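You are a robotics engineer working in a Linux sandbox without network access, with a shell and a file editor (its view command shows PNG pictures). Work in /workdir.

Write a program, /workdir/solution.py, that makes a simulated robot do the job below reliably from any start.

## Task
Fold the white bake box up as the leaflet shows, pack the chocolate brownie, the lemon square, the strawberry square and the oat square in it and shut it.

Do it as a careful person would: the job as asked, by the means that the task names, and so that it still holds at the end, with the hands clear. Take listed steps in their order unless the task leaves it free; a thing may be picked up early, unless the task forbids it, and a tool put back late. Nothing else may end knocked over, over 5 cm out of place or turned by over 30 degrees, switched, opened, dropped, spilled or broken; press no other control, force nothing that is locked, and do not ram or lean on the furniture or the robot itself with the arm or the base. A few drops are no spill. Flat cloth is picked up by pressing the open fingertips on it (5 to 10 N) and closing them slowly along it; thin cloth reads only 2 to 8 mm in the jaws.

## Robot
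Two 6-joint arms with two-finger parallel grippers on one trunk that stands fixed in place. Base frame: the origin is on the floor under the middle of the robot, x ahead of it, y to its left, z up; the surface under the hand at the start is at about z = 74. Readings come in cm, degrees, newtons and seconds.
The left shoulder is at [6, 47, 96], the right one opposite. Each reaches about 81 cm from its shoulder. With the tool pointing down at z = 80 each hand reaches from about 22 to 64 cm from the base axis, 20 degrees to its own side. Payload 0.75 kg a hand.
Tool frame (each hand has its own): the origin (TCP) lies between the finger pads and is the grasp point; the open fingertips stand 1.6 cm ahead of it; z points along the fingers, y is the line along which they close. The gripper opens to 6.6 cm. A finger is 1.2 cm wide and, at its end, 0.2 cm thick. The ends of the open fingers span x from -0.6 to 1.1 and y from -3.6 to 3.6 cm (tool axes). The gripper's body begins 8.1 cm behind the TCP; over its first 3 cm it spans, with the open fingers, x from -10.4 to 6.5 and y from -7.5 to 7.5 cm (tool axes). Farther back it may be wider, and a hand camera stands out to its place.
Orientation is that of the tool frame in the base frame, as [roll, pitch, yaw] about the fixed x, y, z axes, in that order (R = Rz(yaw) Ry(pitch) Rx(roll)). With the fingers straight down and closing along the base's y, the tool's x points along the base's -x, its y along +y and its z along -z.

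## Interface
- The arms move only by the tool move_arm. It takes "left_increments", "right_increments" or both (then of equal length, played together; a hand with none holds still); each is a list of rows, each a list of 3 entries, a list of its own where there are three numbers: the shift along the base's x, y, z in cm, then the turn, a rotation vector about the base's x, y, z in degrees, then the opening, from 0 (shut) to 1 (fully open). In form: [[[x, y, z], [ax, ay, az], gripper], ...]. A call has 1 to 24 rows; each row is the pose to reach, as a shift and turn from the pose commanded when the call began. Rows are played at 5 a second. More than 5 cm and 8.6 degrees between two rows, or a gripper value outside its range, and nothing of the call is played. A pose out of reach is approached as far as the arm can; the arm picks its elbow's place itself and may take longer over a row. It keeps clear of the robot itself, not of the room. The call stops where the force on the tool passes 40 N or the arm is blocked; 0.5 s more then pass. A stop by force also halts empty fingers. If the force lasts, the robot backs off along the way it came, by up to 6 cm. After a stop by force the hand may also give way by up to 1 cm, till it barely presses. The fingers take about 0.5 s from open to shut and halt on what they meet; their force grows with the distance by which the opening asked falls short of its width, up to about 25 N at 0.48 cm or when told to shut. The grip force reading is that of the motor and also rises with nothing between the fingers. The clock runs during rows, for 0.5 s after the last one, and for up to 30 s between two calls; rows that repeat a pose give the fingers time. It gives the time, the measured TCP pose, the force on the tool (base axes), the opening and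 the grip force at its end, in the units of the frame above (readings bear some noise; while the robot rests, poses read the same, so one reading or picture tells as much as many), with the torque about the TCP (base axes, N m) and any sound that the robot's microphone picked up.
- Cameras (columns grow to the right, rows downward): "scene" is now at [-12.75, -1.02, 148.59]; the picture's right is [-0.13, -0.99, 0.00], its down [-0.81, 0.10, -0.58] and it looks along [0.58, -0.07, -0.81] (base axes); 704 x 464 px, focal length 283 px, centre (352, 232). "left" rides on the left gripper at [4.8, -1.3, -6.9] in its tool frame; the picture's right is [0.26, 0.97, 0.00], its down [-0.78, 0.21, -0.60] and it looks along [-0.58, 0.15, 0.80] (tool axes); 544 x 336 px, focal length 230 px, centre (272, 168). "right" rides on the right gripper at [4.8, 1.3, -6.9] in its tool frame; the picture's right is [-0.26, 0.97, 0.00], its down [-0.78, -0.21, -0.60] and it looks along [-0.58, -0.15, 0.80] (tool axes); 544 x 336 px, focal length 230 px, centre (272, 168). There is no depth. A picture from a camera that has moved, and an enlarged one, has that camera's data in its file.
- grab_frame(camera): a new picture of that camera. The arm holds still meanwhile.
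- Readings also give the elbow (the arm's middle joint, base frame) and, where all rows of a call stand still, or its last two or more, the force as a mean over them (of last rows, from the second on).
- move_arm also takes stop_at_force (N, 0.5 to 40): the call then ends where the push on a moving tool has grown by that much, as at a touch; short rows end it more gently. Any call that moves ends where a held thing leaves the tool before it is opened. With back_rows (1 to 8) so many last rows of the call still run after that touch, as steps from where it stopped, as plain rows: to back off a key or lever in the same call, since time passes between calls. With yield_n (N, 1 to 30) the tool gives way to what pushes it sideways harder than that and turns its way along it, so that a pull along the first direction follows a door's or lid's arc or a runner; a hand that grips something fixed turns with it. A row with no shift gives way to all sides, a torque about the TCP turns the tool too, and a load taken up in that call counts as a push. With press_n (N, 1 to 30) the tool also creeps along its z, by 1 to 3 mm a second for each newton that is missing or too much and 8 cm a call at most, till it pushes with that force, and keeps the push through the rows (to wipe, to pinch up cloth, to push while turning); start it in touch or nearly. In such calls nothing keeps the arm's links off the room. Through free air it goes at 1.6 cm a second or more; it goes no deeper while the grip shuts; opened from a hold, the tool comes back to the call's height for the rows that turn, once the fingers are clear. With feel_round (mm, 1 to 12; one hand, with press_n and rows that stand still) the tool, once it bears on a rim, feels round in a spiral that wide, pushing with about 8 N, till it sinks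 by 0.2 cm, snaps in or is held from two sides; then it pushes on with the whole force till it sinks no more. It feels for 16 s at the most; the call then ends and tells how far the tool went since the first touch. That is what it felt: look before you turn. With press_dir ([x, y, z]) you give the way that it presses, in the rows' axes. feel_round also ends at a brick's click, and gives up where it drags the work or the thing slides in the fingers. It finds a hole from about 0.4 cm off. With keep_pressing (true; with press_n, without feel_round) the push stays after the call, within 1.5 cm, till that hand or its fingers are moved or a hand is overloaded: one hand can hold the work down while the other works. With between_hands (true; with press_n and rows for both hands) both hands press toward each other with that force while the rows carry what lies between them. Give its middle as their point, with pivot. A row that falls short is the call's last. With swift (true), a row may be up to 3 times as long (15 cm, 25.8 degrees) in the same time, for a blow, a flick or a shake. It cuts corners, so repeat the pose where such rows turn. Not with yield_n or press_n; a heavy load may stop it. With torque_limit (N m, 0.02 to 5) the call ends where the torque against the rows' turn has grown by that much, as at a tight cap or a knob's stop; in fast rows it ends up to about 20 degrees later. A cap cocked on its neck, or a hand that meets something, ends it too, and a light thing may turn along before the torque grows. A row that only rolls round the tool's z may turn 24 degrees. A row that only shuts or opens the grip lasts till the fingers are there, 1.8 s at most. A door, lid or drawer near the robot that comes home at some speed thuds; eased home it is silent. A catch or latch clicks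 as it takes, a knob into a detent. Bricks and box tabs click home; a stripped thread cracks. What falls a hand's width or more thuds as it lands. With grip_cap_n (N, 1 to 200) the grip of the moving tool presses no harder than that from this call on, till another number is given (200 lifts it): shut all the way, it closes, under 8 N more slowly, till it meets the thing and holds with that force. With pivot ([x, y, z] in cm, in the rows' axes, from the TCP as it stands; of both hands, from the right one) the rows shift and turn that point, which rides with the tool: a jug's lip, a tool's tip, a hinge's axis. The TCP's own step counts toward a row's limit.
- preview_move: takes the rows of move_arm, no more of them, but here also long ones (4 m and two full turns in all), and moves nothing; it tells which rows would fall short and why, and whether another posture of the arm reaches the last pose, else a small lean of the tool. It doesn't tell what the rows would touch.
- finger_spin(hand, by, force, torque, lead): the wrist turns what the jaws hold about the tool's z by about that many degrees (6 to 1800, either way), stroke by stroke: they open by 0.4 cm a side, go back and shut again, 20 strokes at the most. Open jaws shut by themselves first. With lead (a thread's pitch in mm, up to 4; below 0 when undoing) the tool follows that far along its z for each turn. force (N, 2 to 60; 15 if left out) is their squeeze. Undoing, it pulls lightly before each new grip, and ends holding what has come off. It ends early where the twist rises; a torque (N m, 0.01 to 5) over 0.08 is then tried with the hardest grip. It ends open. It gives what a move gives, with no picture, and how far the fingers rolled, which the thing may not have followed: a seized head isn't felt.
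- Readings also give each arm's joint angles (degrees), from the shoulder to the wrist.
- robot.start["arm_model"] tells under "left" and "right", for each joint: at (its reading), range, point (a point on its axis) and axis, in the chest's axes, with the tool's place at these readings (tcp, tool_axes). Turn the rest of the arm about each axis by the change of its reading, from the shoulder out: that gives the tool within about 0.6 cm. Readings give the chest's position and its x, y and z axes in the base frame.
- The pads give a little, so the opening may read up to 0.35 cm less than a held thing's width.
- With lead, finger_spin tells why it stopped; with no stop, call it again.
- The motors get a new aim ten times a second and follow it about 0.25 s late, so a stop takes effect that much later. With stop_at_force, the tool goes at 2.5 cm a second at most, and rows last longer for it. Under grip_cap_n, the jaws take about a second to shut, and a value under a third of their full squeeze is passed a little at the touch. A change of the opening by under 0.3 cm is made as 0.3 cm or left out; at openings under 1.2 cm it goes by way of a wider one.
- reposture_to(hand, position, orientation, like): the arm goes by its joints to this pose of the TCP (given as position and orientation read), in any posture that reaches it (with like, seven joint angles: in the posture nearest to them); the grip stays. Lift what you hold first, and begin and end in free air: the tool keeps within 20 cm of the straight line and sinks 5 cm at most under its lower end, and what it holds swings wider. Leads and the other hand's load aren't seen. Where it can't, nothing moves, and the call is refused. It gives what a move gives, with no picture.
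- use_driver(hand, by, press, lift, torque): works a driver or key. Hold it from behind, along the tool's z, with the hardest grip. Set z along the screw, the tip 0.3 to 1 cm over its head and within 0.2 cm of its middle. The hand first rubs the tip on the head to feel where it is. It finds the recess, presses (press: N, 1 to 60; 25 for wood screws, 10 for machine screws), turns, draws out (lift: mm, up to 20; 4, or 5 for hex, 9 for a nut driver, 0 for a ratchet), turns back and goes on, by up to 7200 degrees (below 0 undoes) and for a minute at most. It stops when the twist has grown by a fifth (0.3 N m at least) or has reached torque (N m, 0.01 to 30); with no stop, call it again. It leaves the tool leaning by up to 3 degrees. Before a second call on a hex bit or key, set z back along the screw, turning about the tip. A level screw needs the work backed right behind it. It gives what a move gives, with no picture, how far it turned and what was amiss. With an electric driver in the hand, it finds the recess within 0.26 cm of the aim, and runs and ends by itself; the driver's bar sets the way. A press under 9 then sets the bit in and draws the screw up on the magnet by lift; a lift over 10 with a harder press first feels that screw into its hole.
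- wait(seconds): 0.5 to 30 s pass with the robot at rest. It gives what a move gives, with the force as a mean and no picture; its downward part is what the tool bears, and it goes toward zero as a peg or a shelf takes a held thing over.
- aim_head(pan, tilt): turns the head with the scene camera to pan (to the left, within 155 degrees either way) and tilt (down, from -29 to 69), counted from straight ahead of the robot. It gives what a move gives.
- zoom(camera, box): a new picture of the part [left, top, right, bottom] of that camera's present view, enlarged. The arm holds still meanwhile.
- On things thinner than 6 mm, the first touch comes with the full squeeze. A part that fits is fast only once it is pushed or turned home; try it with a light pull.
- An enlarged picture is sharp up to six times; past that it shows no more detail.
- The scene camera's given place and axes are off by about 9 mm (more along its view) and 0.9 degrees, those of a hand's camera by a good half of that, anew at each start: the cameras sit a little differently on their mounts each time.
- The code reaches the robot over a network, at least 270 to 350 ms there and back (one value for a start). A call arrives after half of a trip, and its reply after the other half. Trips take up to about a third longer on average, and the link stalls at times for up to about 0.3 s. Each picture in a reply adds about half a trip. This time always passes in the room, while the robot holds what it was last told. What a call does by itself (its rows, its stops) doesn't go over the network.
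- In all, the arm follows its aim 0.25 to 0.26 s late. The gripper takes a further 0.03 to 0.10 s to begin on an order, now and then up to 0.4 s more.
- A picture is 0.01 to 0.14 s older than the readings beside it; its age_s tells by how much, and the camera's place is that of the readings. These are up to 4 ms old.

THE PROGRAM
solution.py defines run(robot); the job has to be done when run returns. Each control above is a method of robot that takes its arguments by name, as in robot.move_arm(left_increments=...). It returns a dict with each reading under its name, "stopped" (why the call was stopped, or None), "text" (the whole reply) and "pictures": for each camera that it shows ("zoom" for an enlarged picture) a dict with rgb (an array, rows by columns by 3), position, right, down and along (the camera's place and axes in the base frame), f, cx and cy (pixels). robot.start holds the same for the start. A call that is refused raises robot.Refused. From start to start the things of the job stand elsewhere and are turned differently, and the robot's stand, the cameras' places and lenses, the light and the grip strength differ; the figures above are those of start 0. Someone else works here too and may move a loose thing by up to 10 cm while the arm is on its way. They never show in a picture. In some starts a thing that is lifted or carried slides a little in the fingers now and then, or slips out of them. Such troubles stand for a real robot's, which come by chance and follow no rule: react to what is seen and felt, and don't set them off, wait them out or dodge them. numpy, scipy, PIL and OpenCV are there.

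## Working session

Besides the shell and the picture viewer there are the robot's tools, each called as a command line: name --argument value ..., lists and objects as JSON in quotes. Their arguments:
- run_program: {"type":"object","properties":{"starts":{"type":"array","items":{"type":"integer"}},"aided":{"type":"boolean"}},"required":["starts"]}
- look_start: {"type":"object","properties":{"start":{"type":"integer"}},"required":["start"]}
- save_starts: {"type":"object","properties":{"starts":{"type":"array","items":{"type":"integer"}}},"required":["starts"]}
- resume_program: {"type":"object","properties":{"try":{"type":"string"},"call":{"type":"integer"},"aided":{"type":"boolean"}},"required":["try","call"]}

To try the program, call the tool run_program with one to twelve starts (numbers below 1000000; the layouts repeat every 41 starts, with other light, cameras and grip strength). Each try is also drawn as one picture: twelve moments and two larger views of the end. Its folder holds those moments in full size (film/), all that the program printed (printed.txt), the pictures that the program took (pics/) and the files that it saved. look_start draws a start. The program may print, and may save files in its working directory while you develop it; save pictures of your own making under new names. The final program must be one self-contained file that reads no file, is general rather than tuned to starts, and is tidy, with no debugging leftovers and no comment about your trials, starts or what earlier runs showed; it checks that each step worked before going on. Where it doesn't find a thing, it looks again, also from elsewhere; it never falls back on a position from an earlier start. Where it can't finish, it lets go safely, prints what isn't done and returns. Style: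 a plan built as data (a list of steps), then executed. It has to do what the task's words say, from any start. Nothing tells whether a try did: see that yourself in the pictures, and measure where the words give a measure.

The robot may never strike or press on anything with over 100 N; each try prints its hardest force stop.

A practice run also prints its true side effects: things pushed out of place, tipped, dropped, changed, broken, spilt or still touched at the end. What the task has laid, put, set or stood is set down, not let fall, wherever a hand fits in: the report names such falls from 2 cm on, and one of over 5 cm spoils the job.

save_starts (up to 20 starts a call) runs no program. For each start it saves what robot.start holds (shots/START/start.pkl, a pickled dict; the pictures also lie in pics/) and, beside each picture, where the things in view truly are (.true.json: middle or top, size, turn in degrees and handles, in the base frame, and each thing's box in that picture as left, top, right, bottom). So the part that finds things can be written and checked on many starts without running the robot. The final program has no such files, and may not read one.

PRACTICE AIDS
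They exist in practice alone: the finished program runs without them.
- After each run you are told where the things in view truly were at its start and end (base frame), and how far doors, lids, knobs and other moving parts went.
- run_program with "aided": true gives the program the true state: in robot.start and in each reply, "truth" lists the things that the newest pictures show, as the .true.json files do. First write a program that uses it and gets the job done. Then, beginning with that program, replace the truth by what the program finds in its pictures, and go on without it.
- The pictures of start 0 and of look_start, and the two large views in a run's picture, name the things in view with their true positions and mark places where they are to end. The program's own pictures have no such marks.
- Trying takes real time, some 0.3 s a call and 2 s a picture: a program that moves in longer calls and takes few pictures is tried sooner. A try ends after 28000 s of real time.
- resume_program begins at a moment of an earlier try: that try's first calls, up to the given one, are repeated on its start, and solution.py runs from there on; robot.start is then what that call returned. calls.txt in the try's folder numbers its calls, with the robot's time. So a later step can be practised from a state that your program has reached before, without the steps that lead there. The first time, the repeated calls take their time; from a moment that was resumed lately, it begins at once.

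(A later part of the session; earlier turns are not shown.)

run_program --starts '[4,0,3]' --aided true

```text
start 4: the program ran to its end; ended at 3139 s after 1260 calls; force stops 5, the hardest at 48 N; side effects: none; picture: runs/087_start4/film.png
truly, at the start (base frame, cm): white bake box middle [34.0, 7.1, 74.1], turned -34.0 degrees; chocolate brownie middle [54.0, -15.1, 76.2], turned -172.0 degrees; white bake box inside top [34.1, 7.2, 74.3], turned -34.0 degrees; lemon square middle [55.6, -23.2, 76.2], turned -179.0 degrees; strawberry square middle [55.6, -31.4, 76.2], turned -173.0 degrees; oat square middle [57.1, -39.5, 76.2], turned -177.0 degrees; slate board middle [55.6, -27.3, 74.6], turned -175.0 degrees; white bake box front wall middle [27.7, -2.1, 74.1], turned to -0.0 degrees (shut 90.0, open 0.0); white bake box wall top middle [26.1, -4.4, 74.1], turned to -0.0 degrees (shut 90.0, open 0.0); white bake box left side middle [25.3, 13.1, 74.1], turned to 0.0 degrees (shut 90.0, open 0.0); white bake box right front ear middle [36.4, -8.2, 74.1], turned to -0.0 degrees (shut 90.0, open 0.0); white bake box inner wall middle [24.6, -6.7, 74.1], turned to 0.0 degrees (shut 90.0, open 0.0); white bake box right side middle [42.8, 1.1, 74.1], turned to 0.0 degrees (shut 90.0, open 0.0); white bake box back wall middle [40.3, 16.2, 74.1], turned to -0.0 degrees (shut 90.0, open 0.0); white bake box left back ear middle [31.6, 22.2, 74.1], turned to 0.0 degrees (shut 90.0, open 0.0); white bake box right back ear middle [49.0, 10.2, 74.1], turned to 0.0 degrees (shut 90.0, open 0.0)
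truly, at the end (base frame, cm): white bake box middle [30.5, 4.5, 74.1], turned 2.0 degrees; chocolate brownie middle [27.1, 7.7, 75.3], turned -87.0 degrees; lemon square middle [33.5, 8.0, 75.3], turned 93.0 degrees; cutlery cup middle [47.7, -83.0, 79.0], turned -90.0 degrees
truly, parts that move: white bake box front wall turns from 90 (shut) to 0 (open) degrees: -0 at the start, -2.6 to 92.5 on the way, 89.5 at the end; white bake box wall top turns from 90 (shut) to 0 (open) degrees: -0 at the start, -4.2 to 82.4 on the way, 80.5 at the end; white bake box left side turns from 90 (shut) to 0 (open) degrees: 0 at the start, 0 to 141.7 on the way, 89.5 at the end; white bake box right front ear turns from 90 (shut) to 0 (open) degrees: -0 at the start, -13.8 to 158.2 on the way, 89.6 at the end; white bake box inner wall turns from 90 (shut) to 0 (open) degrees: 0 at the start, 0 to 150.1 on the way, 98.6 at the end; white bake box right side turns from 90 (shut) to 0 (open) degrees: 0 at the start, 0 to 143.7 on the way, 89.5 at the end; white bake box back wall turns from 90 (shut) to 0 (open) degrees: -0 at the start, -1.8 to 90.5 on the way, 87.4 at the end; white bake box left back ear turns from 90 (shut) to 0 (open) degrees: 0 at the start, -11.8 to 171.8 on the way, 89.5 at the end
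roll the inner wall into its slots: a move ended early (out of reach)
pack the cakes: the grip missed a cake
pack the cakes: a cake is not where it was
The box is folded, packed and shut.

start 0: the program ran to its end; ended at 1371 s after 563 calls; force stops 3, the hardest at 49 N; side effects: none; picture: runs/087_start0/film.png
truly, at the start (base frame, cm): white bake box middle [35.9, 17.7, 74.1], turned -17.0 degrees; chocolate brownie middle [55.3, -19.5, 76.2], turned 71.0 degrees; white bake box inside top [35.9, 17.9, 74.3], turned -17.0 degrees; lemon square middle [47.4, -17.2, 76.2], turned 64.0 degrees; strawberry square middle [40.1, -13.4, 76.2], turned 70.0 degrees; oat square middle [32.2, -11.1, 76.2], turned 66.0 degrees; slate board middle [43.8, -15.3, 74.6], turned 68.0 degrees; white bake box inner wall middle [30.9, 1.8, 74.1], turned to 0.0 degrees (shut 90.0, open 0.0); white bake box front wall middle [32.5, 7.1, 74.1], turned to -0.0 degrees (shut 90.0, open 0.0); white bake box wall top middle [31.7, 4.4, 74.1], turned to -0.0 degrees (shut 90.0, open 0.0); white bake box right front ear middle [42.6, 3.8, 74.1], turned to -0.0 degrees (shut 90.0, open 0.0); white bake box left front ear middle [22.4, 10.1, 74.1], turned to -0.0 degrees (shut 90.0, open 0.0); white bake box left side middle [25.7, 20.9, 74.1], turned to 0.0 degrees (shut 90.0, open 0.0); white bake box right side middle [46.0, 14.5, 74.1], turned to 0.0 degrees (shut 90.0, open 0.0); white bake box back wall middle [39.2, 28.3, 74.1], turned to -0.0 degrees (shut 90.0, open 0.0); white bake box left back ear middle [29.1, 31.4, 74.1], turned to 0.0 degrees (shut 90.0, open 0.0)
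truly, at the end (base frame, cm): white bake box middle [38.6, 25.4, 74.2], turned 0.0 degrees; chocolate brownie middle [55.3, -19.5, 76.2], turned 71.0 degrees; white bake box inside top [38.6, 25.6, 74.3], turned 0.0 degrees; lemon square middle [47.4, -17.2, 76.2], turned 64.0 degrees; strawberry square middle [40.1, -13.4, 76.2], turned 70.0 degrees; oat square middle [32.2, -11.1, 76.2], turned 66.0 degrees; white bake box left lid wing middle [29.2, 47.5, 74.2], turned to 0.1 degrees (shut 90.0, open 0.0); white bake box lid flap middle [38.8, 57.3, 74.2], turned to 0.0 degrees (shut 90.0, open 0.0); white bake box lid middle [38.8, 47.2, 74.1], turned to 0.0 degrees (shut 90.0, open 0.0); white bake box left back ear middle [32.6, 33.7, 77.2], turned to 91.7 degrees (shut 90.0, open 0.0); white bake box back wall middle [38.7, 36.6, 74.2], turned to -0.0 degrees (shut 90.0, open 0.0); white bake box right lid wing middle [48.4, 47.4, 74.2], turned to 0.0 degrees (shut 90.0, open 0.0); white bake box right back ear middle [44.3, 33.7, 76.8], turned to 90.7 degrees (shut 90.0, open 0.0); white bake box left side middle [29.9, 25.5, 76.5], turned to 76.2 degrees (shut 90.0, open 0.0)
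truly, parts that move: white bake box inner wall turns from 90 (shut) to 0 (open) degrees: 0 at the start, 0 to 90.5 on the way, 46.5 at the end; white bake box front wall turns from 90 (shut) to 0 (open) degrees: -0 at the start, -2.5 to 1.4 on the way, -0 at the end; white bake box wall top turns from 90 (shut) to 0 (open) degrees: -0 at the start, -0.3 to 12.7 on the way, 1.2 at the end; white bake box right front ear turns from 90 (shut) to 0 (open) degrees: -0 at the start, -15.2 to 157.8 on the way, 83.4 at the end; white bake box left front ear turns from 90 (shut) to 0 (open) degrees: -0 at the start, -12.5 to 160.2 on the way, 83.6 at the end; white bake box left side turns from 90 (shut) to 0 (open) degrees: 0 at the start, 0 to 141.7 on the way, 76.2 at the end; white bake box right side turns from 90 (shut) to 0 (open) degrees: 0 at the start, 0 to 144.4 on the way, 84.8 at the end; white bake box back wall turns from 90 (shut) to 0 (open) degrees: -0 at the start, -2.2 to 0.6 on the way, -0 at the end
Stopped at 'crease the inner wall': its tries are used up. Not done: crease the inner wall; raise the front wall; square the right side; square the left side; roll the inner wall into its slots; turn the left lid wing in; turn the right lid wing in; turn the lid flap in; crease the lid; raise the back wall; pack the cakes; shut the lid; press the lid home.

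start 3: the program ran to its end; ended at 1665 s after 665 calls; force stops 9, the hardest at 54 N; side effects: bake berry broken; picture: runs/087_start3/film.png
truly, at the start (base frame, cm): white bake box middle [47.7, 26.5, 74.1], turned -16.0 degrees; chocolate brownie middle [39.0, -22.4, 76.2], turned -13.0 degrees; white bake box inside top [47.7, 26.6, 74.3], turned -16.0 degrees; lemon square middle [40.5, -14.3, 76.2], turned -20.0 degrees; strawberry square middle [43.6, -6.6, 76.2], turned -14.0 degrees; oat square middle [45.2, 1.4, 76.2], turned -18.0 degrees; slate board middle [42.1, -10.5, 74.6], turned -16.0 degrees; white bake box left front ear middle [34.4, 18.5, 74.1], turned to -0.0 degrees (shut 90.0, open 0.0); white bake box inner wall middle [43.1, 10.4, 74.1], turned to 0.0 degrees (shut 90.0, open 0.0); white bake box wall top middle [43.9, 13.1, 74.1], turned to -0.0 degrees (shut 90.0, open 0.0); white bake box front wall middle [44.7, 15.7, 74.1], turned to -0.0 degrees (shut 90.0, open 0.0); white bake box left side middle [37.5, 29.4, 74.1], turned to 0.0 degrees (shut 90.0, open 0.0); white bake box right front ear middle [54.8, 12.7, 74.1], turned to -0.0 degrees (shut 90.0, open 0.0); white bake box left back ear middle [40.5, 40.0, 74.1], turned to 0.0 degrees (shut 90.0, open 0.0); white bake box right side middle [57.9, 23.6, 74.1], turned to 0.0 degrees (shut 90.0, open 0.0); white bake box back wall middle [50.7, 37.2, 74.1], turned to -0.0 degrees (shut 90.0, open 0.0)
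truly, at the end (base frame, cm): white bake box middle [44.1, 25.4, 74.2], turned 0.0 degrees; chocolate brownie middle [39.0, -23.0, 76.2], turned -14.0 degrees; white bake box inside top [44.1, 25.6, 74.3], turned 0.0 degrees; lemon square middle [40.7, -14.9, 76.2], turned -21.0 degrees; strawberry square middle [43.6, -8.3, 75.8], turned -16.0 degrees; oat square middle [45.4, 0.8, 76.2], turned -19.0 degrees; white bake box left lid wing middle [34.6, 47.5, 74.2], turned to 0.1 degrees (shut 90.0, open 0.0); white bake box lid flap middle [44.2, 57.2, 74.2], turned to 0.0 degrees (shut 90.0, open 0.0); white bake box lid middle [44.2, 47.1, 74.1], turned to 0.0 degrees (shut 90.0, open 0.0); white bake box left back ear middle [38.3, 33.6, 77.0], turned to 91.7 degrees (shut 90.0, open 0.0); white bake box back wall middle [44.1, 36.5, 74.2], turned to -0.0 degrees (shut 90.0, open 0.0); white bake box right lid wing middle [53.8, 47.4, 74.2], turned to 0.2 degrees (shut 90.0, open 0.0); cutlery cup middle [57.7, -68.0, 79.0], turned -90.0 degrees; white bake box left side middle [35.5, 25.4, 76.6], turned to 79.9 degrees (shut 90.0, open 0.0); white bake box right back ear middle [50.2, 33.6, 77.2], turned to 91.7 degrees (shut 90.0, open 0.0)
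truly, parts that move: white bake box left front ear turns from 90 (shut) to 0 (open) degrees: -0 at the start, -27.1 to 159.4 on the way, 84.6 at the end; white bake box inner wall turns from 90 (shut) to 0 (open) degrees: 0 at the start, 0 to 1.2 on the way, 0.2 at the end; white bake box wall top turns from 90 (shut) to 0 (open) degrees: -0 at the start, -0.1 to 0.5 on the way, -0.1 at the end; white bake box front wall turns from 90 (shut) to 0 (open) degrees: -0 at the start, -2.2 to 0.7 on the way, 0 at the end; white bake box left side turns from 90 (shut) to 0 (open) degrees: 0 at the start, 0 to 148.9 on the way, 79.9 at the end; white bake box right front ear turns from 90 (shut) to 0 (open) degrees: -0 at the start, -10.9 to 165.7 on the way, 88 at the end; white bake box left back ear turns from 90 (shut) to 0 (open) degrees: 0 at the start, -27.3 to 171.8 on the way, 91.7 at the end; white bake box right side turns from 90 (shut) to 0 (open) degrees: 0 at the start, 0 to 142.2 on the way, 75.3 at the end
stand the right side up: a move ended early (stopped in row 4 (right hand): the force on the tool passed its limit at 40 N (the readings are from after the stop); the commanded pose is now the measured one)
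crease the inner wall: a move ended early (stopped in row 5 (left hand): the force on the tool passed its limit at 44 N (the readings are from after the stop); the commanded pose is now the measured one)
crease the inner wall: a move ended early (stopped in row 6 (left hand): the force on the tool passed its limit at 54 N (the readings are from after the stop); the commanded pose is now the measured one)
crease the inner wall: a move ended early (stopped in row 6 (left hand): the force on the tool passed its limit at 52 N (the readings are from after the stop); the commanded pose is now the measured one)
crease the inner wall: a move ended early (stopped in row 6 (left hand): the force on the tool passed its limit at 54 N (the readings are from after the stop); the commanded pose is now the measured one)
crease the inner wall: a move ended early (stopped in row 5 (left hand): the force on the tool passed its limit at 45 N (the readings are from after the stop); the commanded pose is now the measured one)
crease the inner wall: a move ended early (stopped in row 7 (left hand): the force on the tool passed its limit at 50 N (the readings are from after the stop); the commanded pose is now the measured one)
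crease the inner wall: a move ended early (stopped in row 5 (left hand): the force on the tool passed its limit at 50 N (the readings are from after the stop); the commanded pose is now the measured one)
crease the inner wall: a move ended early (stopped in row 5 (left hand): the force on the tool passed its limit at 48 N (the readings are from after the stop); the commanded pose is now the measured one)
Stopped at 'crease the inner wall': its tries are used up. Not done: crease the inner wall; raise the front wall; square the right side; square the left side; roll the inner wall into its slots; turn the left lid wing in; turn the right lid wing in; turn the lid flap in; crease the lid; raise the back wall; pack the cakes; shut the lid; press the lid home.
```

```bash
cd /workdir; cut -c1-200 runs/087_start4/log.txt
```

```text
== 0 find the flat box call 0 t0
  10 see 0.81 at 34.1,5.7,-35 box -0.1,1.4,1.2
  67 see 0.81 at 33.6,7.0,-35 box 0.4,0.1,0.6
== 1 find the cakes call 67 t126
  cakes cho 53.3,-15.1,8 f0.62 (0.7,-0.0) lem 55.0,-23.1,1 f0.87 (0.6,-0.1) str 54.8,-31.3,4 f0.60 (0.8,-0.1) oat 56.4,-39.3,4 f0.75 (0.7,-0.2) slate [ 54.5 -27.    4. ] edge 17.0
  74 see 0.81  box 0.4,0.1,0.6
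== 2 crease the right side call 74 t132
  81 see 0.97 at 38.7,23.5,-4 box 0.4,0.1,-0.1
  88 see 0.98 at 38.2,24.9,-1 box 0.4,0.2,-0.5
  103 see 0.98  box 0.3,0.1,-0.3 f=3 rs=6
  119 see 0.96 at 37.7,25.0,-1 box 0.3,0.2,-0.1 rs=28 rfe=-3(0?) rbe=-2(0)
  134 see 0.96 at 36.4,25.1,0 box 0.3,0.1,-0.4 rs=37 rbe=-1
== 3 crease the left side call 134 t271
  141 see 0.96 at 38.4,25.0,-0 box 0.3,0.2,0.5
  158 see 0.93 at 39.6,25.0,0 box 0.3,0.1,-0.1 f=7 ls=12
  173 see 0.91  box 0.3,0.1,-0.1 ls=33
  188 see 0.92 at 40.2,24.9,1 box 0.3,0.1,0.2 ls=52
== 4 stand the right side up call 188 t394
  195 see 0.92 at 38.7,25.0,1 box 0.4,0.2,0.1
  209 see 0.88 at 38.1,25.1,2 box 0.4,0.2,-0.4 f=10 rs=75 rfe=-1
  218 see 0.88 at 37.9,25.2,3 box 0.3,0.1,-0.2 rs=81 rfe=-2 rbe=-3
  227 see 0.91 at 37.6,25.2,4 box 0.4,0.2,-0.0 rs=83 rfe=-5 rbe=-5
== 5 stand the left side up call 227 t508
  237 see 0.92 at 38.7,25.0,2 box 0.4,0.2,-0.0
  !! 247 stopped in row 14 (left hand): the force on the tool passed its limit at 42 N (the readings are from after the
  253 see 0.94 at 41.1,24.8,-2 box 0.3,0.1,-0.2 ls=76
  263 see 0.94 at 38.9,25.0,0 box 0.3,0.2,-0.0 f=14
  !! 276 stopped in row 12 (left hand): the force on the tool passed its limit at 43 N (the readings are from after the
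  282 see 0.95 at 40.5,24.8,-3 box 0.3,0.2,0.1 ls=80
  292 see 0.94 at 38.5,25.0,-1 box 0.3,0.2,0.4
  !! 307 stopped in row 12 (left hand): the force on the tool passed its limit at 48 N (the readings are from after the
  313 see 0.95 at 40.1,24.7,-4 box 0.3,0.2,-0.4 f=17 ls=82
== 6 turn the left back ear in call 313 t721
  323 see 0.95 at 38.3,25.1,-2 box 0.3,0.1,-0.4
  341 see 0.94  box 0.3,0.2,-0.0 lbe=42
  348 see 0.94  box 0.3,0.1,0.0 f=21 ls=78 lbe=92
== 7 turn the right back ear in call 348 t816
  355 see 0.94  box 0.3,0.1,-0.0 rbe=44
  362 see 0.94  box 0.3,0.1,-0.1 f=24 rs=79 rbe=93
== 8 turn the left front ear in call 362 t870
  371 see 0.95  box 0.3,0.1,0.0 ls=83 lfe=43
  380 see 0.95  box 0.3,0.1,0.1 ls=77 lfe=86
== 9 turn the right front ear in call 380 t930
  389 see 0.98  box 0.3,0.1,0.1 rs=85 rfe=45
  398 see 0.97  box 0.3,0.0,0.1 rs=79 rfe=85
== 10 crease the inner wall call 398 t988
  417 see 0.98 at 38.3,25.6,-2 box 0.3,0.1,0.4 wt=3(0?) iw=10(14?)
  432 see 0.98 at 38.3,26.9,-3 box 0.3,0.1,-0.1 wt=7(0?) iw=20(27?)
  439 see 0.97 at 38.4,25.2,-1 box 0.3,0.0,-0.4
  454 see 0.97 at 38.3,25.8,-1 box 0.3,0.0,0.6 wt=11(1?) iw=31(40?)
  469 see 0.98  box 0.2,0.0,0.4 iw=40(50?)
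  485 see 0.96  box 0.3,0.0,0.2 wt=13(1?) iw=74(84?)
  501 see 0.97  box 0.3,0.0,0.1 wt=10(1?) iw=80(86?)
  517 see 0.97  box 0.3,0.0,-0.0 wt=8(2?) iw=84(88?)
== 11 raise the front wall call 517 t1282
  530 see 0.98 at 38.1,27.1,0 box 0.3,0.0,-0.0 fw=13(15?)
  537 see 0.98 at 38.1,25.2,-1 box 0.3,0.0,0.3
  550 see 0.98 at 38.0,26.1,-1 box 0.3,0.0,0.4 fw=23(26?)
  563 see 0.98  box 0.2,0.1,0.3 fw=43(45?) iw=81(85?)
  576 see 0.98  box 0.3,-0.0,0.2 f=27 fw=46 iw=79(82?)
== 12 square the right side call 576 t1435
  583 see 0.98 at 38.0,25.1,-2 box 0.3,0.0,0.0
  593 see 0.98  box 0.3,0.0,0.2 rs=85
== 13 square the left side call 593 t1472
  603 see 0.98  box 0.3,0.1,-0.3 ls=83
== 14 roll the inner wall into its slots call 603 t1496
  611 see 0.92 at 35.0,15.6,7 box 0.3,0.1,0.4
  620 see 0.92 at 34.7,14.6,8 box 0.3,0.0,0.1 f=31
  !! 633 right hand out of reach, approached as far as the arm can: row 12 (row 12: the arm would meet the other arm; s
PRINT roll the inner wall into its slots: a move ended early (out of reach)
  !! 634 left hand out of reach, approached as far as the arm can: row 1 (row 1: the arm would meet the other arm; shor
  644 see 0.92  box 0.3,0.0,0.3 fw=42(47?) wt=27(1?) iw=62(82?)
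  691 see 0.81 at 34.1,16.5,10 box 0.3,0.1,0.3 fw=46(49?) wt=23(2?) iw=71(89?) ls=87(82?)
  700 see 0.91 at 34.9,14.6,9 box 0.3,0.1,-0.1 wt=22(2?) ls=83
  !! 731 heard: click, click
  738 see 0.90  box 0.3,0.1,-0.2 fw=88 wt=86(81?) iw=93(98?) ls=89 rs=89
== 15 turn the left lid wing in call 738 t1841
  746 see 0.87 at 39.8,15.0,3 box 0.4,0.0,-0.3
  754 see 0.93 at 39.8,14.9,2 box 0.3,0.1,0.3
  !! 765 stopped in row 2 (left hand): the force on the tool passed its limit at 48 N (the readings are from after the 
  771 see 0.92 at 40.6,14.8,1 box 0.3,0.1,-0.0 llw=22
  786 see 0.91  box 0.3,0.1,-0.2 llw=52
  804 see 0.92 at 41.4,14.7,1 box 0.3,0.1,0.1 llw=76
  812 see 0.91 at 40.0,14.9,1 box 0.3,0.1,0.1
  829 see 0.92  box 0.3,0.1,-0.1 llw=98
== 16 turn the right lid wing in call 829 t2038
  845 see 0.92 at 39.8,14.9,2 box 0.3,0.1,0.1 rlw=9
  860 see 0.91 at 39.3,14.8,4 box 0.4,0.0,0.4 f=34 llw=100(96) rlw=29(31)
  875 see 0.96 at 38.6,14.5,7 box 0.3,0.1,-0.5 llw=100(95) rlw=42
  883 see 0.92 at 39.9,14.9,3 box 0.4,0.1,0.1 bw=-3(-0?) lid=3(-0) llw=100(95) rlw=41
  891 see 0.91 at 39.6,15.0,1 box 0.4,0.1,0.2 f=38 lid=3(0) llw=100(95) rlw=39(42)
  909 see 0.91  box 0.4,0.1,0.1 lid=3(0) llw=100(95) rlw=70(74)
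  926 see 0.91  box 0.3,0.1,0.1 lid=3(0) llw=100(95) rlw=90(94)
  943 see 0.91  box 0.3,0.0,0.1 lid=3(0) lf=3(0) llw=100(95) rlw=96(99)
== 17 turn the lid flap in call 943 t2295
  953 see 0.91 at 38.9,14.4,1 box 0.4,0.1,-0.1 f=41 lid=3(0) lf=5(0) llw=100(95) rlw=96(99)
  963 see 0.91 at 38.9,13.5,1 box 0.3,0.0,-0.1 lid=3(0) lf=5(0) llw=100(95) rlw=96(99)
  971 see 0.91 at 39.6,14.8,1 box 0.3,0.1,0.2 lid=3(-0) lf=5(0) llw=100(95) rlw=96(99)
  981 see 0.91 at 39.6,13.9,1 box 0.3,0.1,-0.0 lid=3(0) lf=5(0) llw=100(95) rlw=96(99)
  !! 991 stopped in row 2 (left hand): the force on the tool passed its limit at 45 N (the readings are from after the 
  996 see 0.91 at 39.9,12.4,1 box 0.3,0.0,-0.3 lid=3(0) lf=24(21) llw=100(95) rlw=96(99)
  1004 see 0.91 at 39.7,14.8,1 box 0.4,0.0,-0.5 f=45 lid=3(0) lf=26(21) llw=100(95)
  1017 see 0.91  box 0.3,0.0,0.6 lid=3(0) lf=49(54) llw=100(95) rlw=96(99)
  1031 see 0.90  box 0.4,0.0,0.3 lid=3(0) lf=54(56) llw=100(95) rlw=96(99)
== 18 crease the lid call 1031 t2483
  1040 see 0.96 at 32.6,4.6,3 box 0.4,0.1,-0.3 lid=3(-0) llw=100(95)
  1049 see 0.96 at 31.5,4.1,2 box 0.3,0.1,0.3 f=49 lid=3(0) llw=99(95)
  1063 see 0.98  box 0.3,0.1,-0.3 wt=86(81) iw=94(98) bw=-0 lid=41 lf=56 lfe=87(91) rfe=86(91) rlw=99
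== 19 raise the back wall call 1063 t2563
  1071 see 0.98  box 0.4,0.1,-0.3 wt=86(81) iw=93(98) bw=14 lid=52 lfe=87(91) rfe=86(91)
  1074 see 0.98  box 0.3,0.1,-0.0 wt=86(81) iw=93(98) bw=33 lid=48 lfe=87(91) rfe=86(91)
== 20 pack the cakes call 1074 t2607
  1101 see 0.60 at 30.1,5.1,2 box 0.3,0.1,-0.1 lid=49(44)
  cakes cho 5.3,2.0,2 f0.79 (0.3,0.1) lem 54.9,-23.1,1 f0.88 (0.7,-0.1) str 54.8,-31.3,4 f0.60 (0.8,-0.1) oat 56.4,-39.3,4 f0.75 (0.7,-0.2) slate [ 54.5 -27.    4. ] edge 17.0
  1127 see 0.63  box 0.3,0.0,-0.1 lid=49(44)
  cakes cho -3.5,3.3,4 f0.98 (0.7,0.1) lem 54.9,-23.1,1 f0.88 (0.7,-0.1) str 54.8,-31.3,4 f0.60 (0.8,-0.1) oat 56.4,-39.3,4 f0.75 (0.7,-0.2) slate [ 54.5 -27.    4. ] edge 17.0
  1150 see 0.71  box 0.3,0.0,-0.0 bw=30 lid=49(44)
  cakes cho -3.5,3.3,4 f0.95 (0.6,0.1) lem 3.0,3.3,2 f0.79 (0.4,0.1) str 54.8,-31.3,6 f0.59 (0.8,-0.1) oat 56.4,-39.3,4 f0.74 (0.7,-0.2) slate [ 54.5 -27.    4. ] edge 17.0
PRINT pack the cakes: the grip missed a cake
  1167 see 0.87  box 0.3,0.1,0.0
  cakes cho -3.5,3.3,4 f0.94 (0.6,0.1) lem 1.4,3.4,1 f0.46 (2.0,0.1) str 53.0,-25.6,5 f0.63 (0.7,-0.1) oat 56.4,-39.3,4 f0.74 (0.7,-0.2) slate [ 54.5 -27.    4. ] edge 17.0
PRINT pack the cakes: a cake is not where it was
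  1179 see 0.93  box 0.3,0.1,-0.0 lid=45
  cakes cho -3.5,3.4,4 f0.94 (0.7,0.1) lem 3.1,3.4,2 f0.79 (0.4,0.1) str 53.0,-25.6,5 f0.63 (0.7,-0.1) oat 56.4,-39.3,4 f0.75 (0.7,-0.2) slate [ 54.5 -27.    4. ] edge 17.0
  1203 see 0.93  box 0.3,0.1,-0.0
  cakes cho -3.5,3.4,4 f0.95 (0.6,0.1) lem 3.0,3.4,2 f0.80 (0.4,0.1) str 2.8,-2.8,2 f0.58 (0.7,0.0) oat 56.4,-39.3,4 f0.74 (0.7,-0.2) slate [ 54.5 -27.    4. ] edge 17.0
  1226 see 0.93  box 0.3,0.2,-0.1 f=46
  cakes cho -3.5,3.4,4 f0.93 (0.6,0.1) lem -0.7,3.4,2 f0.48 (4.1,0.2) str 3.2,-2.8,2 f0.64 (0.3,0.1) oat -3.5,-2.9,2 f0.63 (0.8,0.1) slate [ 54.5 -27.    4. ] edge 17.0
== 21 shut the lid call 1232 t2869
  1242 see 0.85  box 0.3,0.1,-0.0 wt=85(80) iw=93(98) bw=90 lid=72
  1252 see 0.79  box 0.3,0.1,-0.2 bw=88 lid=83(92?) lf=80(88?)
== 22 press the lid home call 1252 t2931
  1260 see 0.79  box 0.3,0.1,-0.1 bw=94(87?) lf=79(86?)
PRINT The box is folded, packed and shut.
end call 1260 t2944
```

View /workdir/runs/087_start4/film.png

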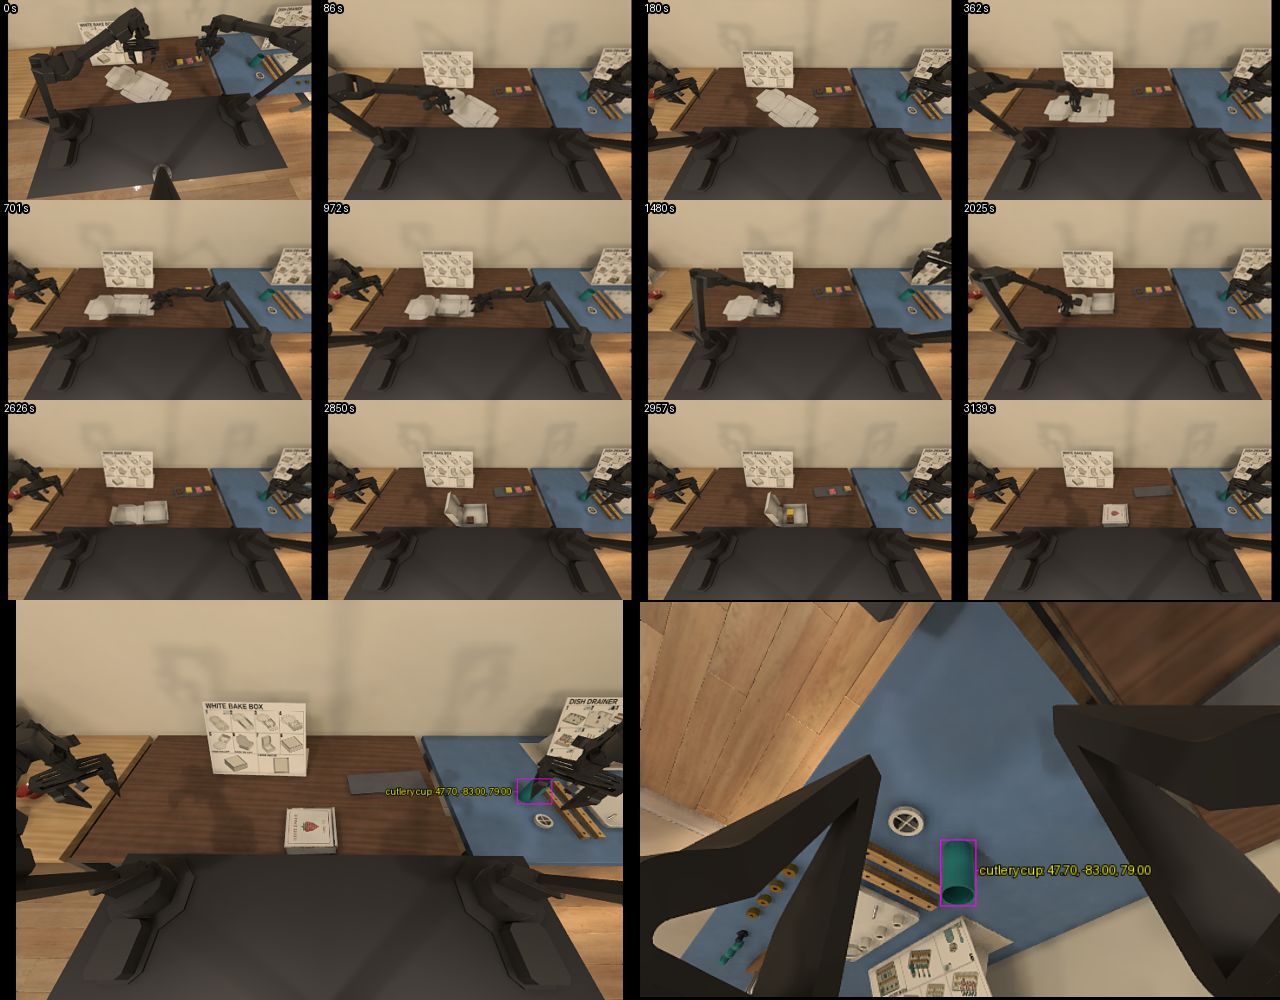

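```bash
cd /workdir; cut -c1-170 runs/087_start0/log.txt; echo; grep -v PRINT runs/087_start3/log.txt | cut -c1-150
```

```text
== 0 find the flat box call 0 t0
  9 see 0.92 at 34.9,17.3,-17 box 1.0,0.4,-0.1
  63 see 0.92 at 35.5,17.6,-18 box 0.4,0.1,0.6
== 1 find the cakes call 63 t109
  cakes cho 61.9,50.7,22 f0.34 (-6.6,-70.2) lem 46.9,-17.2,64 f0.85 (0.5,0.0) str 39.5,-13.4,71 f0.72 (0.6,0.0) oat 31.7,-11.2,66 f0.89 (0.5,0.1) slate [ 42.5 -15.   68. 
  70 see 0.92  box 0.4,0.1,0.5
== 2 crease the right side call 70 t115
  77 see 0.97 at 38.4,24.5,-3 box 0.3,0.1,0.2
  84 see 0.97 at 38.3,25.0,-2 box 0.4,0.1,0.6
  98 see 0.97  box 0.4,0.2,0.1 rs=8
  116 see 0.97 at 37.3,25.1,-1 box 0.3,0.2,0.0 rs=31(29?) rfe=-3(0?) rbe=-2(0)
  131 see 0.93  box 0.3,0.2,-0.1 rs=52(55?) rfe=1 rbe=0
== 3 crease the left side call 131 t243
  138 see 0.94 at 38.2,25.0,-1 box 0.4,0.1,0.2
  151 see 0.92 at 39.7,25.0,-1 box 0.4,0.1,0.6 ls=6
  166 see 0.90  box 0.3,0.1,-0.3 ls=28
  181 see 0.89 at 40.3,25.0,-0 box 0.4,0.1,0.4 ls=47
== 4 stand the right side up call 181 t354
  188 see 0.88 at 38.7,25.1,0 box 0.4,0.2,-0.2
  204 see 0.86 at 38.4,25.3,1 box 0.3,0.1,0.5 rs=75
  213 see 0.87 at 38.2,25.4,2 box 0.3,0.1,-0.1 rs=81 rfe=-3 rbe=-3
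  222 see 0.89  box 0.3,0.1,0.6 rs=83 rfe=-5 rbe=-6
== 5 stand the left side up call 222 t466
  !! 227 stopped in row 16 (left hand): the force on the tool passed its limit at 41 N (the readings are from after the
  233 see 0.94 at 39.8,25.0,-2 box 0.4,0.1,0.2 ls=77 lfe=-2
  242 SEE FAILED  box 4.8,-0.3,-1.8 ls=85(76)
  248 see 0.95 at 44.2,24.5,-4 box 0.4,0.2,-0.0 ls=77
  255 see 0.94 at 39.3,25.1,-1 box 0.3,0.2,-0.3
  !! 267 stopped in row 13 (left hand): the force on the tool passed its limit at 48 N (the readings are from after the
  273 see 0.92 at 41.6,24.9,-5 box 0.3,0.2,0.0 f=5 ls=81
  283 see 0.94 at 38.5,25.2,-2 box 0.3,0.1,-0.1
  !! 299 stopped in row 12 (left hand): the force on the tool passed its limit at 49 N (the readings are from after the
  305 see 0.94 at 40.7,24.6,-6 box 0.3,0.2,-0.3
== 6 turn the left back ear in call 305 t677
  315 see 0.95 at 38.4,25.1,-3 box 0.3,0.2,0.0 f=9
  322 see 0.94 at 38.4,25.2,-2 box 0.2,0.2,-0.2
  340 see 0.94  box 0.3,0.2,-0.0 lbe=37
  347 see 0.94  box 0.3,0.1,-0.2 lbe=93
== 7 turn the right back ear in call 347 t786
  354 see 0.94  box 0.3,0.1,-0.2 rbe=41
  361 see 0.95  box 0.3,0.1,-0.2 f=12 rs=80 rbe=92
== 8 turn the left front ear in call 361 t836
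  370 see 0.95  box 0.3,0.1,-0.1 lfe=46
  379 see 0.95  box 0.3,0.1,-0.2 ls=76 lfe=86
== 9 turn the right front ear in call 379 t894
  388 see 0.97  box 0.3,0.1,-0.1 rs=85 rfe=45
  397 see 0.97  box 0.3,0.0,-0.1 rs=80 rfe=84
== 10 crease the inner wall call 397 t948
  413 see 0.97 at 38.2,25.8,-2 box 0.3,0.0,-0.0 iw=5(2?)
  428 see 0.97 at 38.2,26.6,-2 box 0.3,0.0,0.4 wt=-2 iw=8(4?)
  435 see 0.96 at 38.1,25.3,-1 box 0.3,0.1,0.5
  450 see 0.96 at 38.1,26.4,-2 box 0.3,0.0,-0.3
  464 see 0.97 at 38.0,27.3,-2 box 0.3,0.1,-0.3 wt=-4(0?) iw=11(5?)
  471 see 0.97 at 38.0,25.3,-1 box 0.3,0.1,0.2
  484 see 0.97 at 38.0,26.4,-1 box 0.3,0.1,0.3
  501 see 0.97 at 37.9,27.3,-2 box 0.2,0.1,-0.2 wt=0 iw=18
  508 see 0.97 at 38.1,25.2,-1 box 0.3,0.1,-0.1
  525 see 0.97 at 38.8,25.9,-2 box 0.3,-0.0,0.2 wt=3(0?) iw=23(26?) rs=85
  541 see 0.97 at 38.6,26.6,-3 box 0.3,0.0,0.6 wt=7(1?) iw=33(38?)
  548 see 0.97 at 38.5,25.1,-1 box 0.3,0.1,0.5
  563 see 0.97  box 0.3,-0.0,0.6 f=9 wt=9(1?) iw=40(46?)
PRINT Stopped at 'crease the inner wall': its tries are used up. Not done: crease the inner wall; raise the front wall; square the right side; square the left side; roll 
end call 563 t1293

== 0 find the flat box call 0 t0
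  9 see 0.99 at 47.9,26.8,-15 box -0.2,-0.3,-0.7
  65 see 0.99 at 48.1,26.4,-16 box -0.4,0.1,0.0
== 1 find the cakes call 65 t115
  cakes cho 40.0,-22.7,76 f0.76 (-1.0,0.3) lem 41.7,-14.5,69 f0.95 (-1.2,0.2) str 44.8,-6.7,76 f0.81 (-1.2,0.1) oat 46.4,1.4,72 f0.90 (-1.2,-0.0) slat
  72 see 0.98  box -0.4,0.1,0.0
== 2 crease the right side call 72 t122
  79 see 0.98 at 44.6,25.7,-5 box -0.4,0.1,-0.1
  86 see 0.98 at 44.5,25.7,-3 box -0.4,0.0,0.2
  93 see 0.98  box -0.5,0.0,0.1
  100 see 0.98 at 44.7,25.6,-2 box -0.4,0.1,-0.1
  114 see 0.99 at 43.2,25.7,-3 box -0.4,0.1,0.1 rs=11
  121 see 0.98 at 43.9,25.5,-4 box -0.4,0.0,0.2
  128 see 0.99 at 44.5,25.5,-2 box -0.5,0.0,0.1
  145 see 0.98 at 43.1,25.9,-3 box -0.4,0.1,-0.1 rs=33 rfe=-3(0?) rbe=-2(0?)
  152 see 0.98 at 44.0,25.4,-4 box -0.4,0.0,0.6
  159 see 0.97 at 44.3,25.4,-2 box -0.4,0.0,0.3
  174 see 0.96 at 42.7,25.5,-2 box -0.4,0.1,0.1 f=3 rs=44(48?) rfe=-0 rbe=0
== 3 crease the left side call 174 t359
  181 see 0.97 at 43.9,25.3,-4 box -0.4,0.1,0.5
  188 see 0.96 at 44.4,25.3,-3 box -0.4,0.1,-0.2
  195 see 0.97 at 44.6,25.3,-2 box -0.5,0.1,0.6
  209 see 0.95 at 45.7,25.2,-3 box -0.4,0.1,0.5 ls=10
  225 see 0.93  box -0.4,0.0,0.6 ls=29
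  240 see 0.93 at 46.3,25.1,-5 box -0.4,0.1,0.2 ls=50
== 4 stand the right side up call 240 t500
  247 see 0.93 at 44.9,25.3,-2 box -0.4,0.1,-0.1
  !! 255 stopped in row 4 (right hand): the force on the tool passed its limit at 40 N (the readings are from after the
  261 see 0.94  box -0.4,0.1,-0.1
  275 SEE FAILED  box -7.9,-0.4,12.9 rs=69(24)
  281 see 0.86 at 37.5,24.9,11 box -0.5,0.0,0.3 rs=57(24?)
  288 see 0.91 at 43.6,25.3,-3 box -0.5,0.1,-0.2
  295 see 0.91 at 44.4,25.3,-3 box -0.5,0.0,0.6
  302 see 0.91 at 44.6,25.3,-2 box -0.4,0.0,-0.2
  316 see 0.88 at 43.3,25.4,2 box -0.4,0.1,0.1 rs=76 rbe=-1
  326 see 0.88 at 44.5,25.3,-2 box -0.4,0.1,0.5
  344 see 0.88 at 43.8,25.4,1 box -0.4,0.0,0.3 rs=81
== 5 stand the left side up call 344 t778
  353 see 0.93 at 44.8,25.3,-2 box -0.5,0.1,-0.3 ls=80 lfe=-7 lbe=-7
  362 see 0.93 at 45.3,25.2,-3 box -0.4,0.1,-0.2 f=6 ls=86 lfe=-14 lbe=-13
== 6 turn the left back ear in call 362 t859
  369 see 0.93  box -0.4,0.1,-0.1 lbe=45
  378 see 0.93  box -0.5,0.1,0.0 ls=82 lbe=92
== 7 turn the right back ear in call 378 t924
  387 see 0.93  box -0.5,0.1,-0.0 rbe=45
  396 see 0.94  box -0.5,0.1,-0.0 rs=77 rbe=92
== 8 turn the left front ear in call 396 t995
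  405 SEE FAILED  box 2.3,0.4,-8.0 ls=82(86) lfe=21(17)
  411 see 0.95 at 48.2,25.5,-12 box -0.5,0.1,0.5 ls=87 lfe=17
  418 see 0.94 at 44.6,25.3,-5 box -0.5,0.1,0.6
  425 see 0.95 at 44.5,25.3,-2 box -0.5,0.0,0.3 wt=3(0?)
  440 SEE FAILED  box 2.9,0.5,-9.7 lfe=36(17)
  446 see 0.95 at 47.9,25.8,-12 box -0.5,0.0,-0.1 lfe=17
  453 see 0.95 at 44.3,25.4,-5 box -0.5,0.0,0.0 f=9
  460 see 0.94 at 44.6,25.3,-3 box -0.5,0.1,0.6
  467 see 0.94 at 44.8,25.3,-1 box -0.5,0.1,0.0
  481 see 0.94 at 45.7,25.5,-4 box -0.5,-0.0,-0.2 wt=4(0) lfe=47
  490 see 0.94 at 46.0,25.5,-5 box -0.5,0.1,-0.3 wt=4(0) ls=80 lfe=87(85)
== 9 turn the right front ear in call 490 t1288
  500 see 0.94 at 44.7,25.3,-2 box -0.5,0.0,0.1
  517 see 0.98 at 44.3,25.5,-1 box -0.5,-0.0,-0.2 wt=4(0) rs=83 rfe=46
  528 see 0.98  box -0.5,-0.0,-0.2 wt=4(-0) rs=75 rfe=89
== 10 crease the inner wall call 528 t1415
  546 see 0.98 at 44.5,27.0,-0 box -0.5,0.1,0.4 wt=0 iw=2
  553 see 0.98 at 44.6,25.4,-0 box -0.5,0.0,0.4
  !! 561 stopped in row 5 (left hand): the force on the tool passed its limit at 44 N (the readings are from after the 
  567 see 0.98  box -0.5,0.0,0.4 wt=-2 iw=4(0?)
  !! 575 stopped in row 6 (left hand): the force on the tool passed its limit at 54 N (the readings are from after the 
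  581 see 0.98  box -0.5,0.0,0.4 wt=-4(-0?) iw=7(0?)
  !! 589 stopped in row 6 (left hand): the force on the tool passed its limit at 52 N (the readings are from after the 
  595 see 0.98  box -0.5,0.0,0.4 wt=-6(-0?) iw=9(0?)
  !! 603 stopped in row 6 (left hand): the force on the tool passed its limit at 54 N (the readings are from after the 
  609 see 0.98  box -0.5,0.0,0.4
  !! 617 stopped in row 5 (left hand): the force on the tool passed its limit at 45 N (the readings are from after the 
  623 see 0.98  box -0.5,0.0,0.4 wt=-8(-0?) iw=10(0?)
  !! 631 stopped in row 7 (left hand): the force on the tool passed its limit at 50 N (the readings are from after the 
  637 see 0.98  box -0.5,0.0,0.4
  !! 645 stopped in row 5 (left hand): the force on the tool passed its limit at 50 N (the readings are from after the 
  651 see 0.98  box -0.5,0.0,0.4
  !! 659 stopped in row 5 (left hand): the force on the tool passed its limit at 48 N (the readings are from after the 
  665 see 0.98  box -0.5,0.0,0.4
end call 665 t1641
```

```bash
cd /workdir; grep "cakes" runs/087_start3/log.txt | cut -c150-260; d(){ awk -v a=$2 -v b=$3 '$1>=a && $1<=b && $1!="#"' runs/$1/detail.txt | cut -c1-${4:-140}; }; d 087_start3 248 256; echo; d 087_start3 530 562; echo; d 087_start0 400 425; echo; d 087_start4 402 414
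```

```text
te [22. 13.  0.] edge 30.5
 the left side; roll the inner wall into its slots; turn the left lid wing in; turn the right lid wing in; turn
249 travel R -0.4,-16.4,4.4 e -0.4,-0.1,-0.3 w6.60 g0 F-4,-5,3 box -0.4,0.1,-0.1 
251 hold_down R -0.2,-16.2,1.5 e -0.2,0.1,0.2 w6.60 g0 F-5,-6,6 box -0.4,0.1,-0.1 
252 home_in R -0.1,-16.0,1.6 e -0.1,0.3,0.3 w6.60 g0 F-7,-7,8 box -0.4,0.1,-0.1 
253 home_in R -0.3,-16.0,1.4 e -0.3,0.3,0.0 w6.60 g0 F3,10,10 box -0.4,0.1,-0.1 
254 home_in R 0.3,-16.7,1.4 e 0.3,-0.4,0.1 w6.60 g0 F3,4,-2 box -0.4,0.1,-0.1 
255 bear_down R 0.2,-16.9,0.8 e 0.0,0.0,0.0 w6.60 g0 F1,-0,2 box -0.4,0.1,-0.1 
256 withdraw R 1.4,-19.8,8.3 e 1.0,0.4,1.7 w6.60 g0 F5,5,-2 box -0.4,0.1,-0.1 

531 travel R -18.9,-83.8,27.1 e 0.2,0.0,0.1 w6.60 g0 F3,-1,2 box -0.5,-0.0,-0.2 
533 travel L -0.2,-13.2,7.4 e -0.2,-0.2,0.0 w6.57 g0 F-3,2,1 box -0.5,-0.0,-0.2 
535 take_stand L 0.0,-13.3,1.6 e 0.1,-0.2,0.5 w6.54 g0 F-7,6,6 box -0.5,-0.0,-0.2 
536 home_in L 0.3,-13.3,1.5 e 0.2,-0.2,0.5 w6.54 g0 F2,-4,4 box -0.5,-0.0,-0.2 
537 home_in L 0.2,-13.3,1.5 e 0.1,-0.2,0.5 w6.51 g0 F-0,0,15 box -0.5,-0.0,-0.2 
538 home_in L 0.1,-13.3,1.6 e 0.1,-0.2,0.5 w6.60 g0 F-6,-1,7 box -0.5,-0.0,-0.2 
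539 take_stand L 0.3,-13.5,1.5 e 0.3,-0.4,1.3 w6.39 g0 F-13,11,33 box -0.5,-0.0,-0.2 
540 stroke L 0.3,-15.4,1.4 e -0.1,-1.2,1.2 w4.50 g3 F-5,-2,25 box -0.5,-0.0,-0.2 
541 stroke L 0.2,-14.7,0.4 e -0.1,-0.5,-0.1 w4.26 g0 F5,-10,13 box -0.5,-0.0,-0.2 
542 leave_stand L 0.7,-13.5,1.0 e 0.4,0.1,0.7 w6.54 g0 F-7,7,8 box -0.3,1.6,0.8 
543 leave_stand L 0.0,-13.5,7.1 e -0.3,0.1,-0.2 w6.60 g0 F-1,-0,-2 box -0.3,1.6,0.8 
545 travel L -21.0,32.0,26.8 e -0.2,-0.2,-0.2 w6.60 g0 F2,1,0 box -0.3,1.6,0.8 
547 travel L 0.4,11.7,3.6 e 0.4,-0.4,0.3 w6.60 g0 F2,-0,3 box -0.5,0.1,0.4 
549 slide L -0.4,14.2,0.2 e 0.1,0.1,-0.1 w6.57 g0 F2,-1,19 box -1.0,2.1,0.0 
550 slide L -0.2,12.1,0.2 e -0.1,0.0,-0.1 w6.51 g0 F-8,1,15 box -0.9,0.4,0.0 
551 slide L 0.0,12.0,8.2 e 0.0,-0.1,-0.1 w6.60 g0 F-0,-0,-3 box -0.9,0.4,0.0 
552 travel L -21.2,33.1,26.9 e -0.2,0.1,-0.1 w6.60 g0 F4,1,2 box -0.9,0.4,0.0 
555 travel L -0.0,-12.9,7.3 e -0.0,0.1,0.0 w6.60 g0 F-2,2,1 box -0.5,0.0,0.4 
557 take_stand L -0.0,-13.3,1.6 e -0.0,-0.2,0.5 w6.54 g0 F-5,5,8 box -0.5,0.0,0.4 
558 home_in L 0.1,-13.3,1.6 e 0.0,-0.2,0.5 w6.51 g0 F-4,4,13 box -0.5,0.0,0.4 
559 home_in L 0.1,-13.3,1.5 e 0.1,-0.2,0.5 w6.54 g0 F-9,5,17 box -0.5,0.0,0.4 
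560 home_in L 0.1,-13.4,1.5 e 0.1,-0.3,0.5 w6.42 g0 F-7,8,21 box -0.5,0.0,0.4 
561 take_stand L 0.1,-16.6,1.4 e 0.0,0.0,0.0 w6.51 g0 F-3,4,8 box -0.5,0.0,0.4 
562 withdraw L 0.3,-17.5,9.5 e 0.2,-0.7,1.1 w6.60 g0 F-1,1,-4 box -0.5,0.0,0.4 

400 travel R -8.2,-79.4,37.6 e 3.4,3.7,10.5 w6.61 g0 F3,-1,1 box 0.3,0.0,-0.1 
402 travel L -0.1,-13.0,7.3 e -0.1,0.1,0.0 w6.61 g0 F-2,3,1 box 0.3,0.0,-0.1 
404 take_stand L -0.2,-13.1,1.1 e -0.2,-0.0,-0.0 w6.61 g0 F-3,3,2 box 0.3,0.0,-0.1 
405 take_stand L -0.1,-13.3,0.3 e -0.1,-0.2,0.0 w6.47 g0 F-3,5,26 box 0.3,0.0,-0.1 
406 stroke L -0.1,-13.6,0.3 e 0.0,-0.2,0.0 w5.63 g11 F1,-1,21 box 0.3,-0.3,-0.1 
407 stroke L -0.1,-13.7,0.3 e 0.0,-0.2,-0.1 w5.57 g13 F6,-6,19 box 0.3,-0.3,-0.1 iw=8 wt=8
408 stroke L -0.2,-14.1,0.4 e -0.1,-0.2,-0.2 w4.73 g4 F6,-6,21 box 0.3,0.1,-0.1 iw=17 rfe=83 lbe=92 rbe=91
409 leave_stand L -0.2,-13.1,0.3 e -0.0,0.3,0.0 w6.55 g0 F-5,5,2 box 0.3,0.8,-0.1 iw=2 wt=0
410 leave_stand L -0.3,-13.0,7.1 e -0.1,0.3,-0.3 w6.55 g0 F-0,1,-2 box 0.3,0.8,-0.1 
412 travel L -15.4,32.8,27.1 e -0.1,0.2,0.1 w6.55 g0 F3,2,2 box 0.3,0.8,-0.1 
415 travel L -0.1,-12.9,7.5 e -0.1,0.1,0.2 w6.55 g0 F1,-1,2 box 0.3,0.0,-0.0 
417 take_stand L -0.3,-12.8,1.1 e -0.3,0.3,-0.0 w6.55 g0 F-4,5,2 box 0.3,0.0,-0.0 
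418 home_in L -0.3,-12.7,0.7 e -0.3,0.4,-0.4 w6.55 g0 F-4,3,1 box 0.3,0.0,-0.0 
419 home_in L 0.0,-13.2,1.2 e 0.1,-0.1,0.1 w6.55 g0 F-0,1,-2 box 0.3,0.0,-0.0 
420 take_stand L 0.2,-13.4,0.3 e 0.2,-0.3,0.0 w6.55 g0 F0,1,23 box 0.3,0.0,-0.0 
421 stroke L 0.2,-13.7,0.3 e 0.1,-0.2,0.0 w5.54 g12 F-4,5,27 box 0.3,-0.3,-0.0 
422 stroke L 0.2,-13.7,0.3 e 0.0,-0.2,-0.1 w5.49 g14 F4,-4,21 box 0.3,-0.3,-0.0 iw=10 wt=7
423 stroke L 0.1,-14.2,0.4 e -0.1,-0.3,-0.2 w4.59 g2 F7,-7,18 box 0.4,0.1,-0.0 iw=19 wt=6
424 leave_stand L 0.0,-13.2,0.3 e -0.1,0.2,0.0 w6.61 g0 F-4,6,4 box 0.3,0.9,-0.0 iw=4 wt=0
425 leave_stand L -0.0,-13.3,7.0 e -0.2,0.1,-0.3 w6.61 g0 F-1,2,-3 box 0.3,0.8,-0.0 

403 travel L -0.1,-13.0,7.2 e -0.1,-0.0,-0.2 w6.60 g0 F-1,1,1 box 0.3,0.0,0.1 
405 take_stand L -0.1,-12.9,0.9 e -0.1,0.2,-0.2 w6.60 g0 F-2,2,1 box 0.3,0.0,0.1 
406 home_in L 0.0,-13.1,0.9 e 0.0,-0.1,-0.1 w6.60 g0 F2,-2,-2 box 0.3,0.0,0.1 
407 take_stand L 0.1,-13.3,0.3 e 0.0,-0.2,0.1 w6.48 g0 F-4,6,26 box 0.3,0.0,0.1 
408 stroke L 0.1,-13.5,0.3 e 0.0,-0.2,0.0 w5.72 g12 F-2,3,26 box 0.3,-0.2,0.1 rbe=92
409 stroke L 0.0,-14.0,0.4 e -0.0,-0.3,-0.0 w4.92 g11 F3,-5,19 box 0.3,0.0,0.1 wt=5 iw=9
410 stroke L 0.1,-14.0,0.4 e -0.0,-0.3,-0.2 w4.88 g10 F6,-6,19 box 0.3,0.0,0.1 wt=9 iw=16
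411 stroke L 0.1,-14.0,0.4 e -0.0,-0.3,-0.2 w4.84 g8 F7,-9,20 box 0.3,0.0,0.1 iw=27
412 stroke L 0.0,-13.9,0.5 e -0.0,-0.2,-0.3 w4.76 g6 F3,-8,21 box 0.4,0.1,0.1 iw=38
413 leave_stand L -0.0,-13.2,0.4 e -0.0,0.1,0.1 w6.56 g0 F-3,5,3 box 0.2,0.7,0.1 wt=0 iw=14
414 leave_stand L 0.1,-13.3,7.1 e 0.0,-0.0,-0.2 w6.56 g0 F0,-0,-3 box 0.2,0.7,0.1 
```

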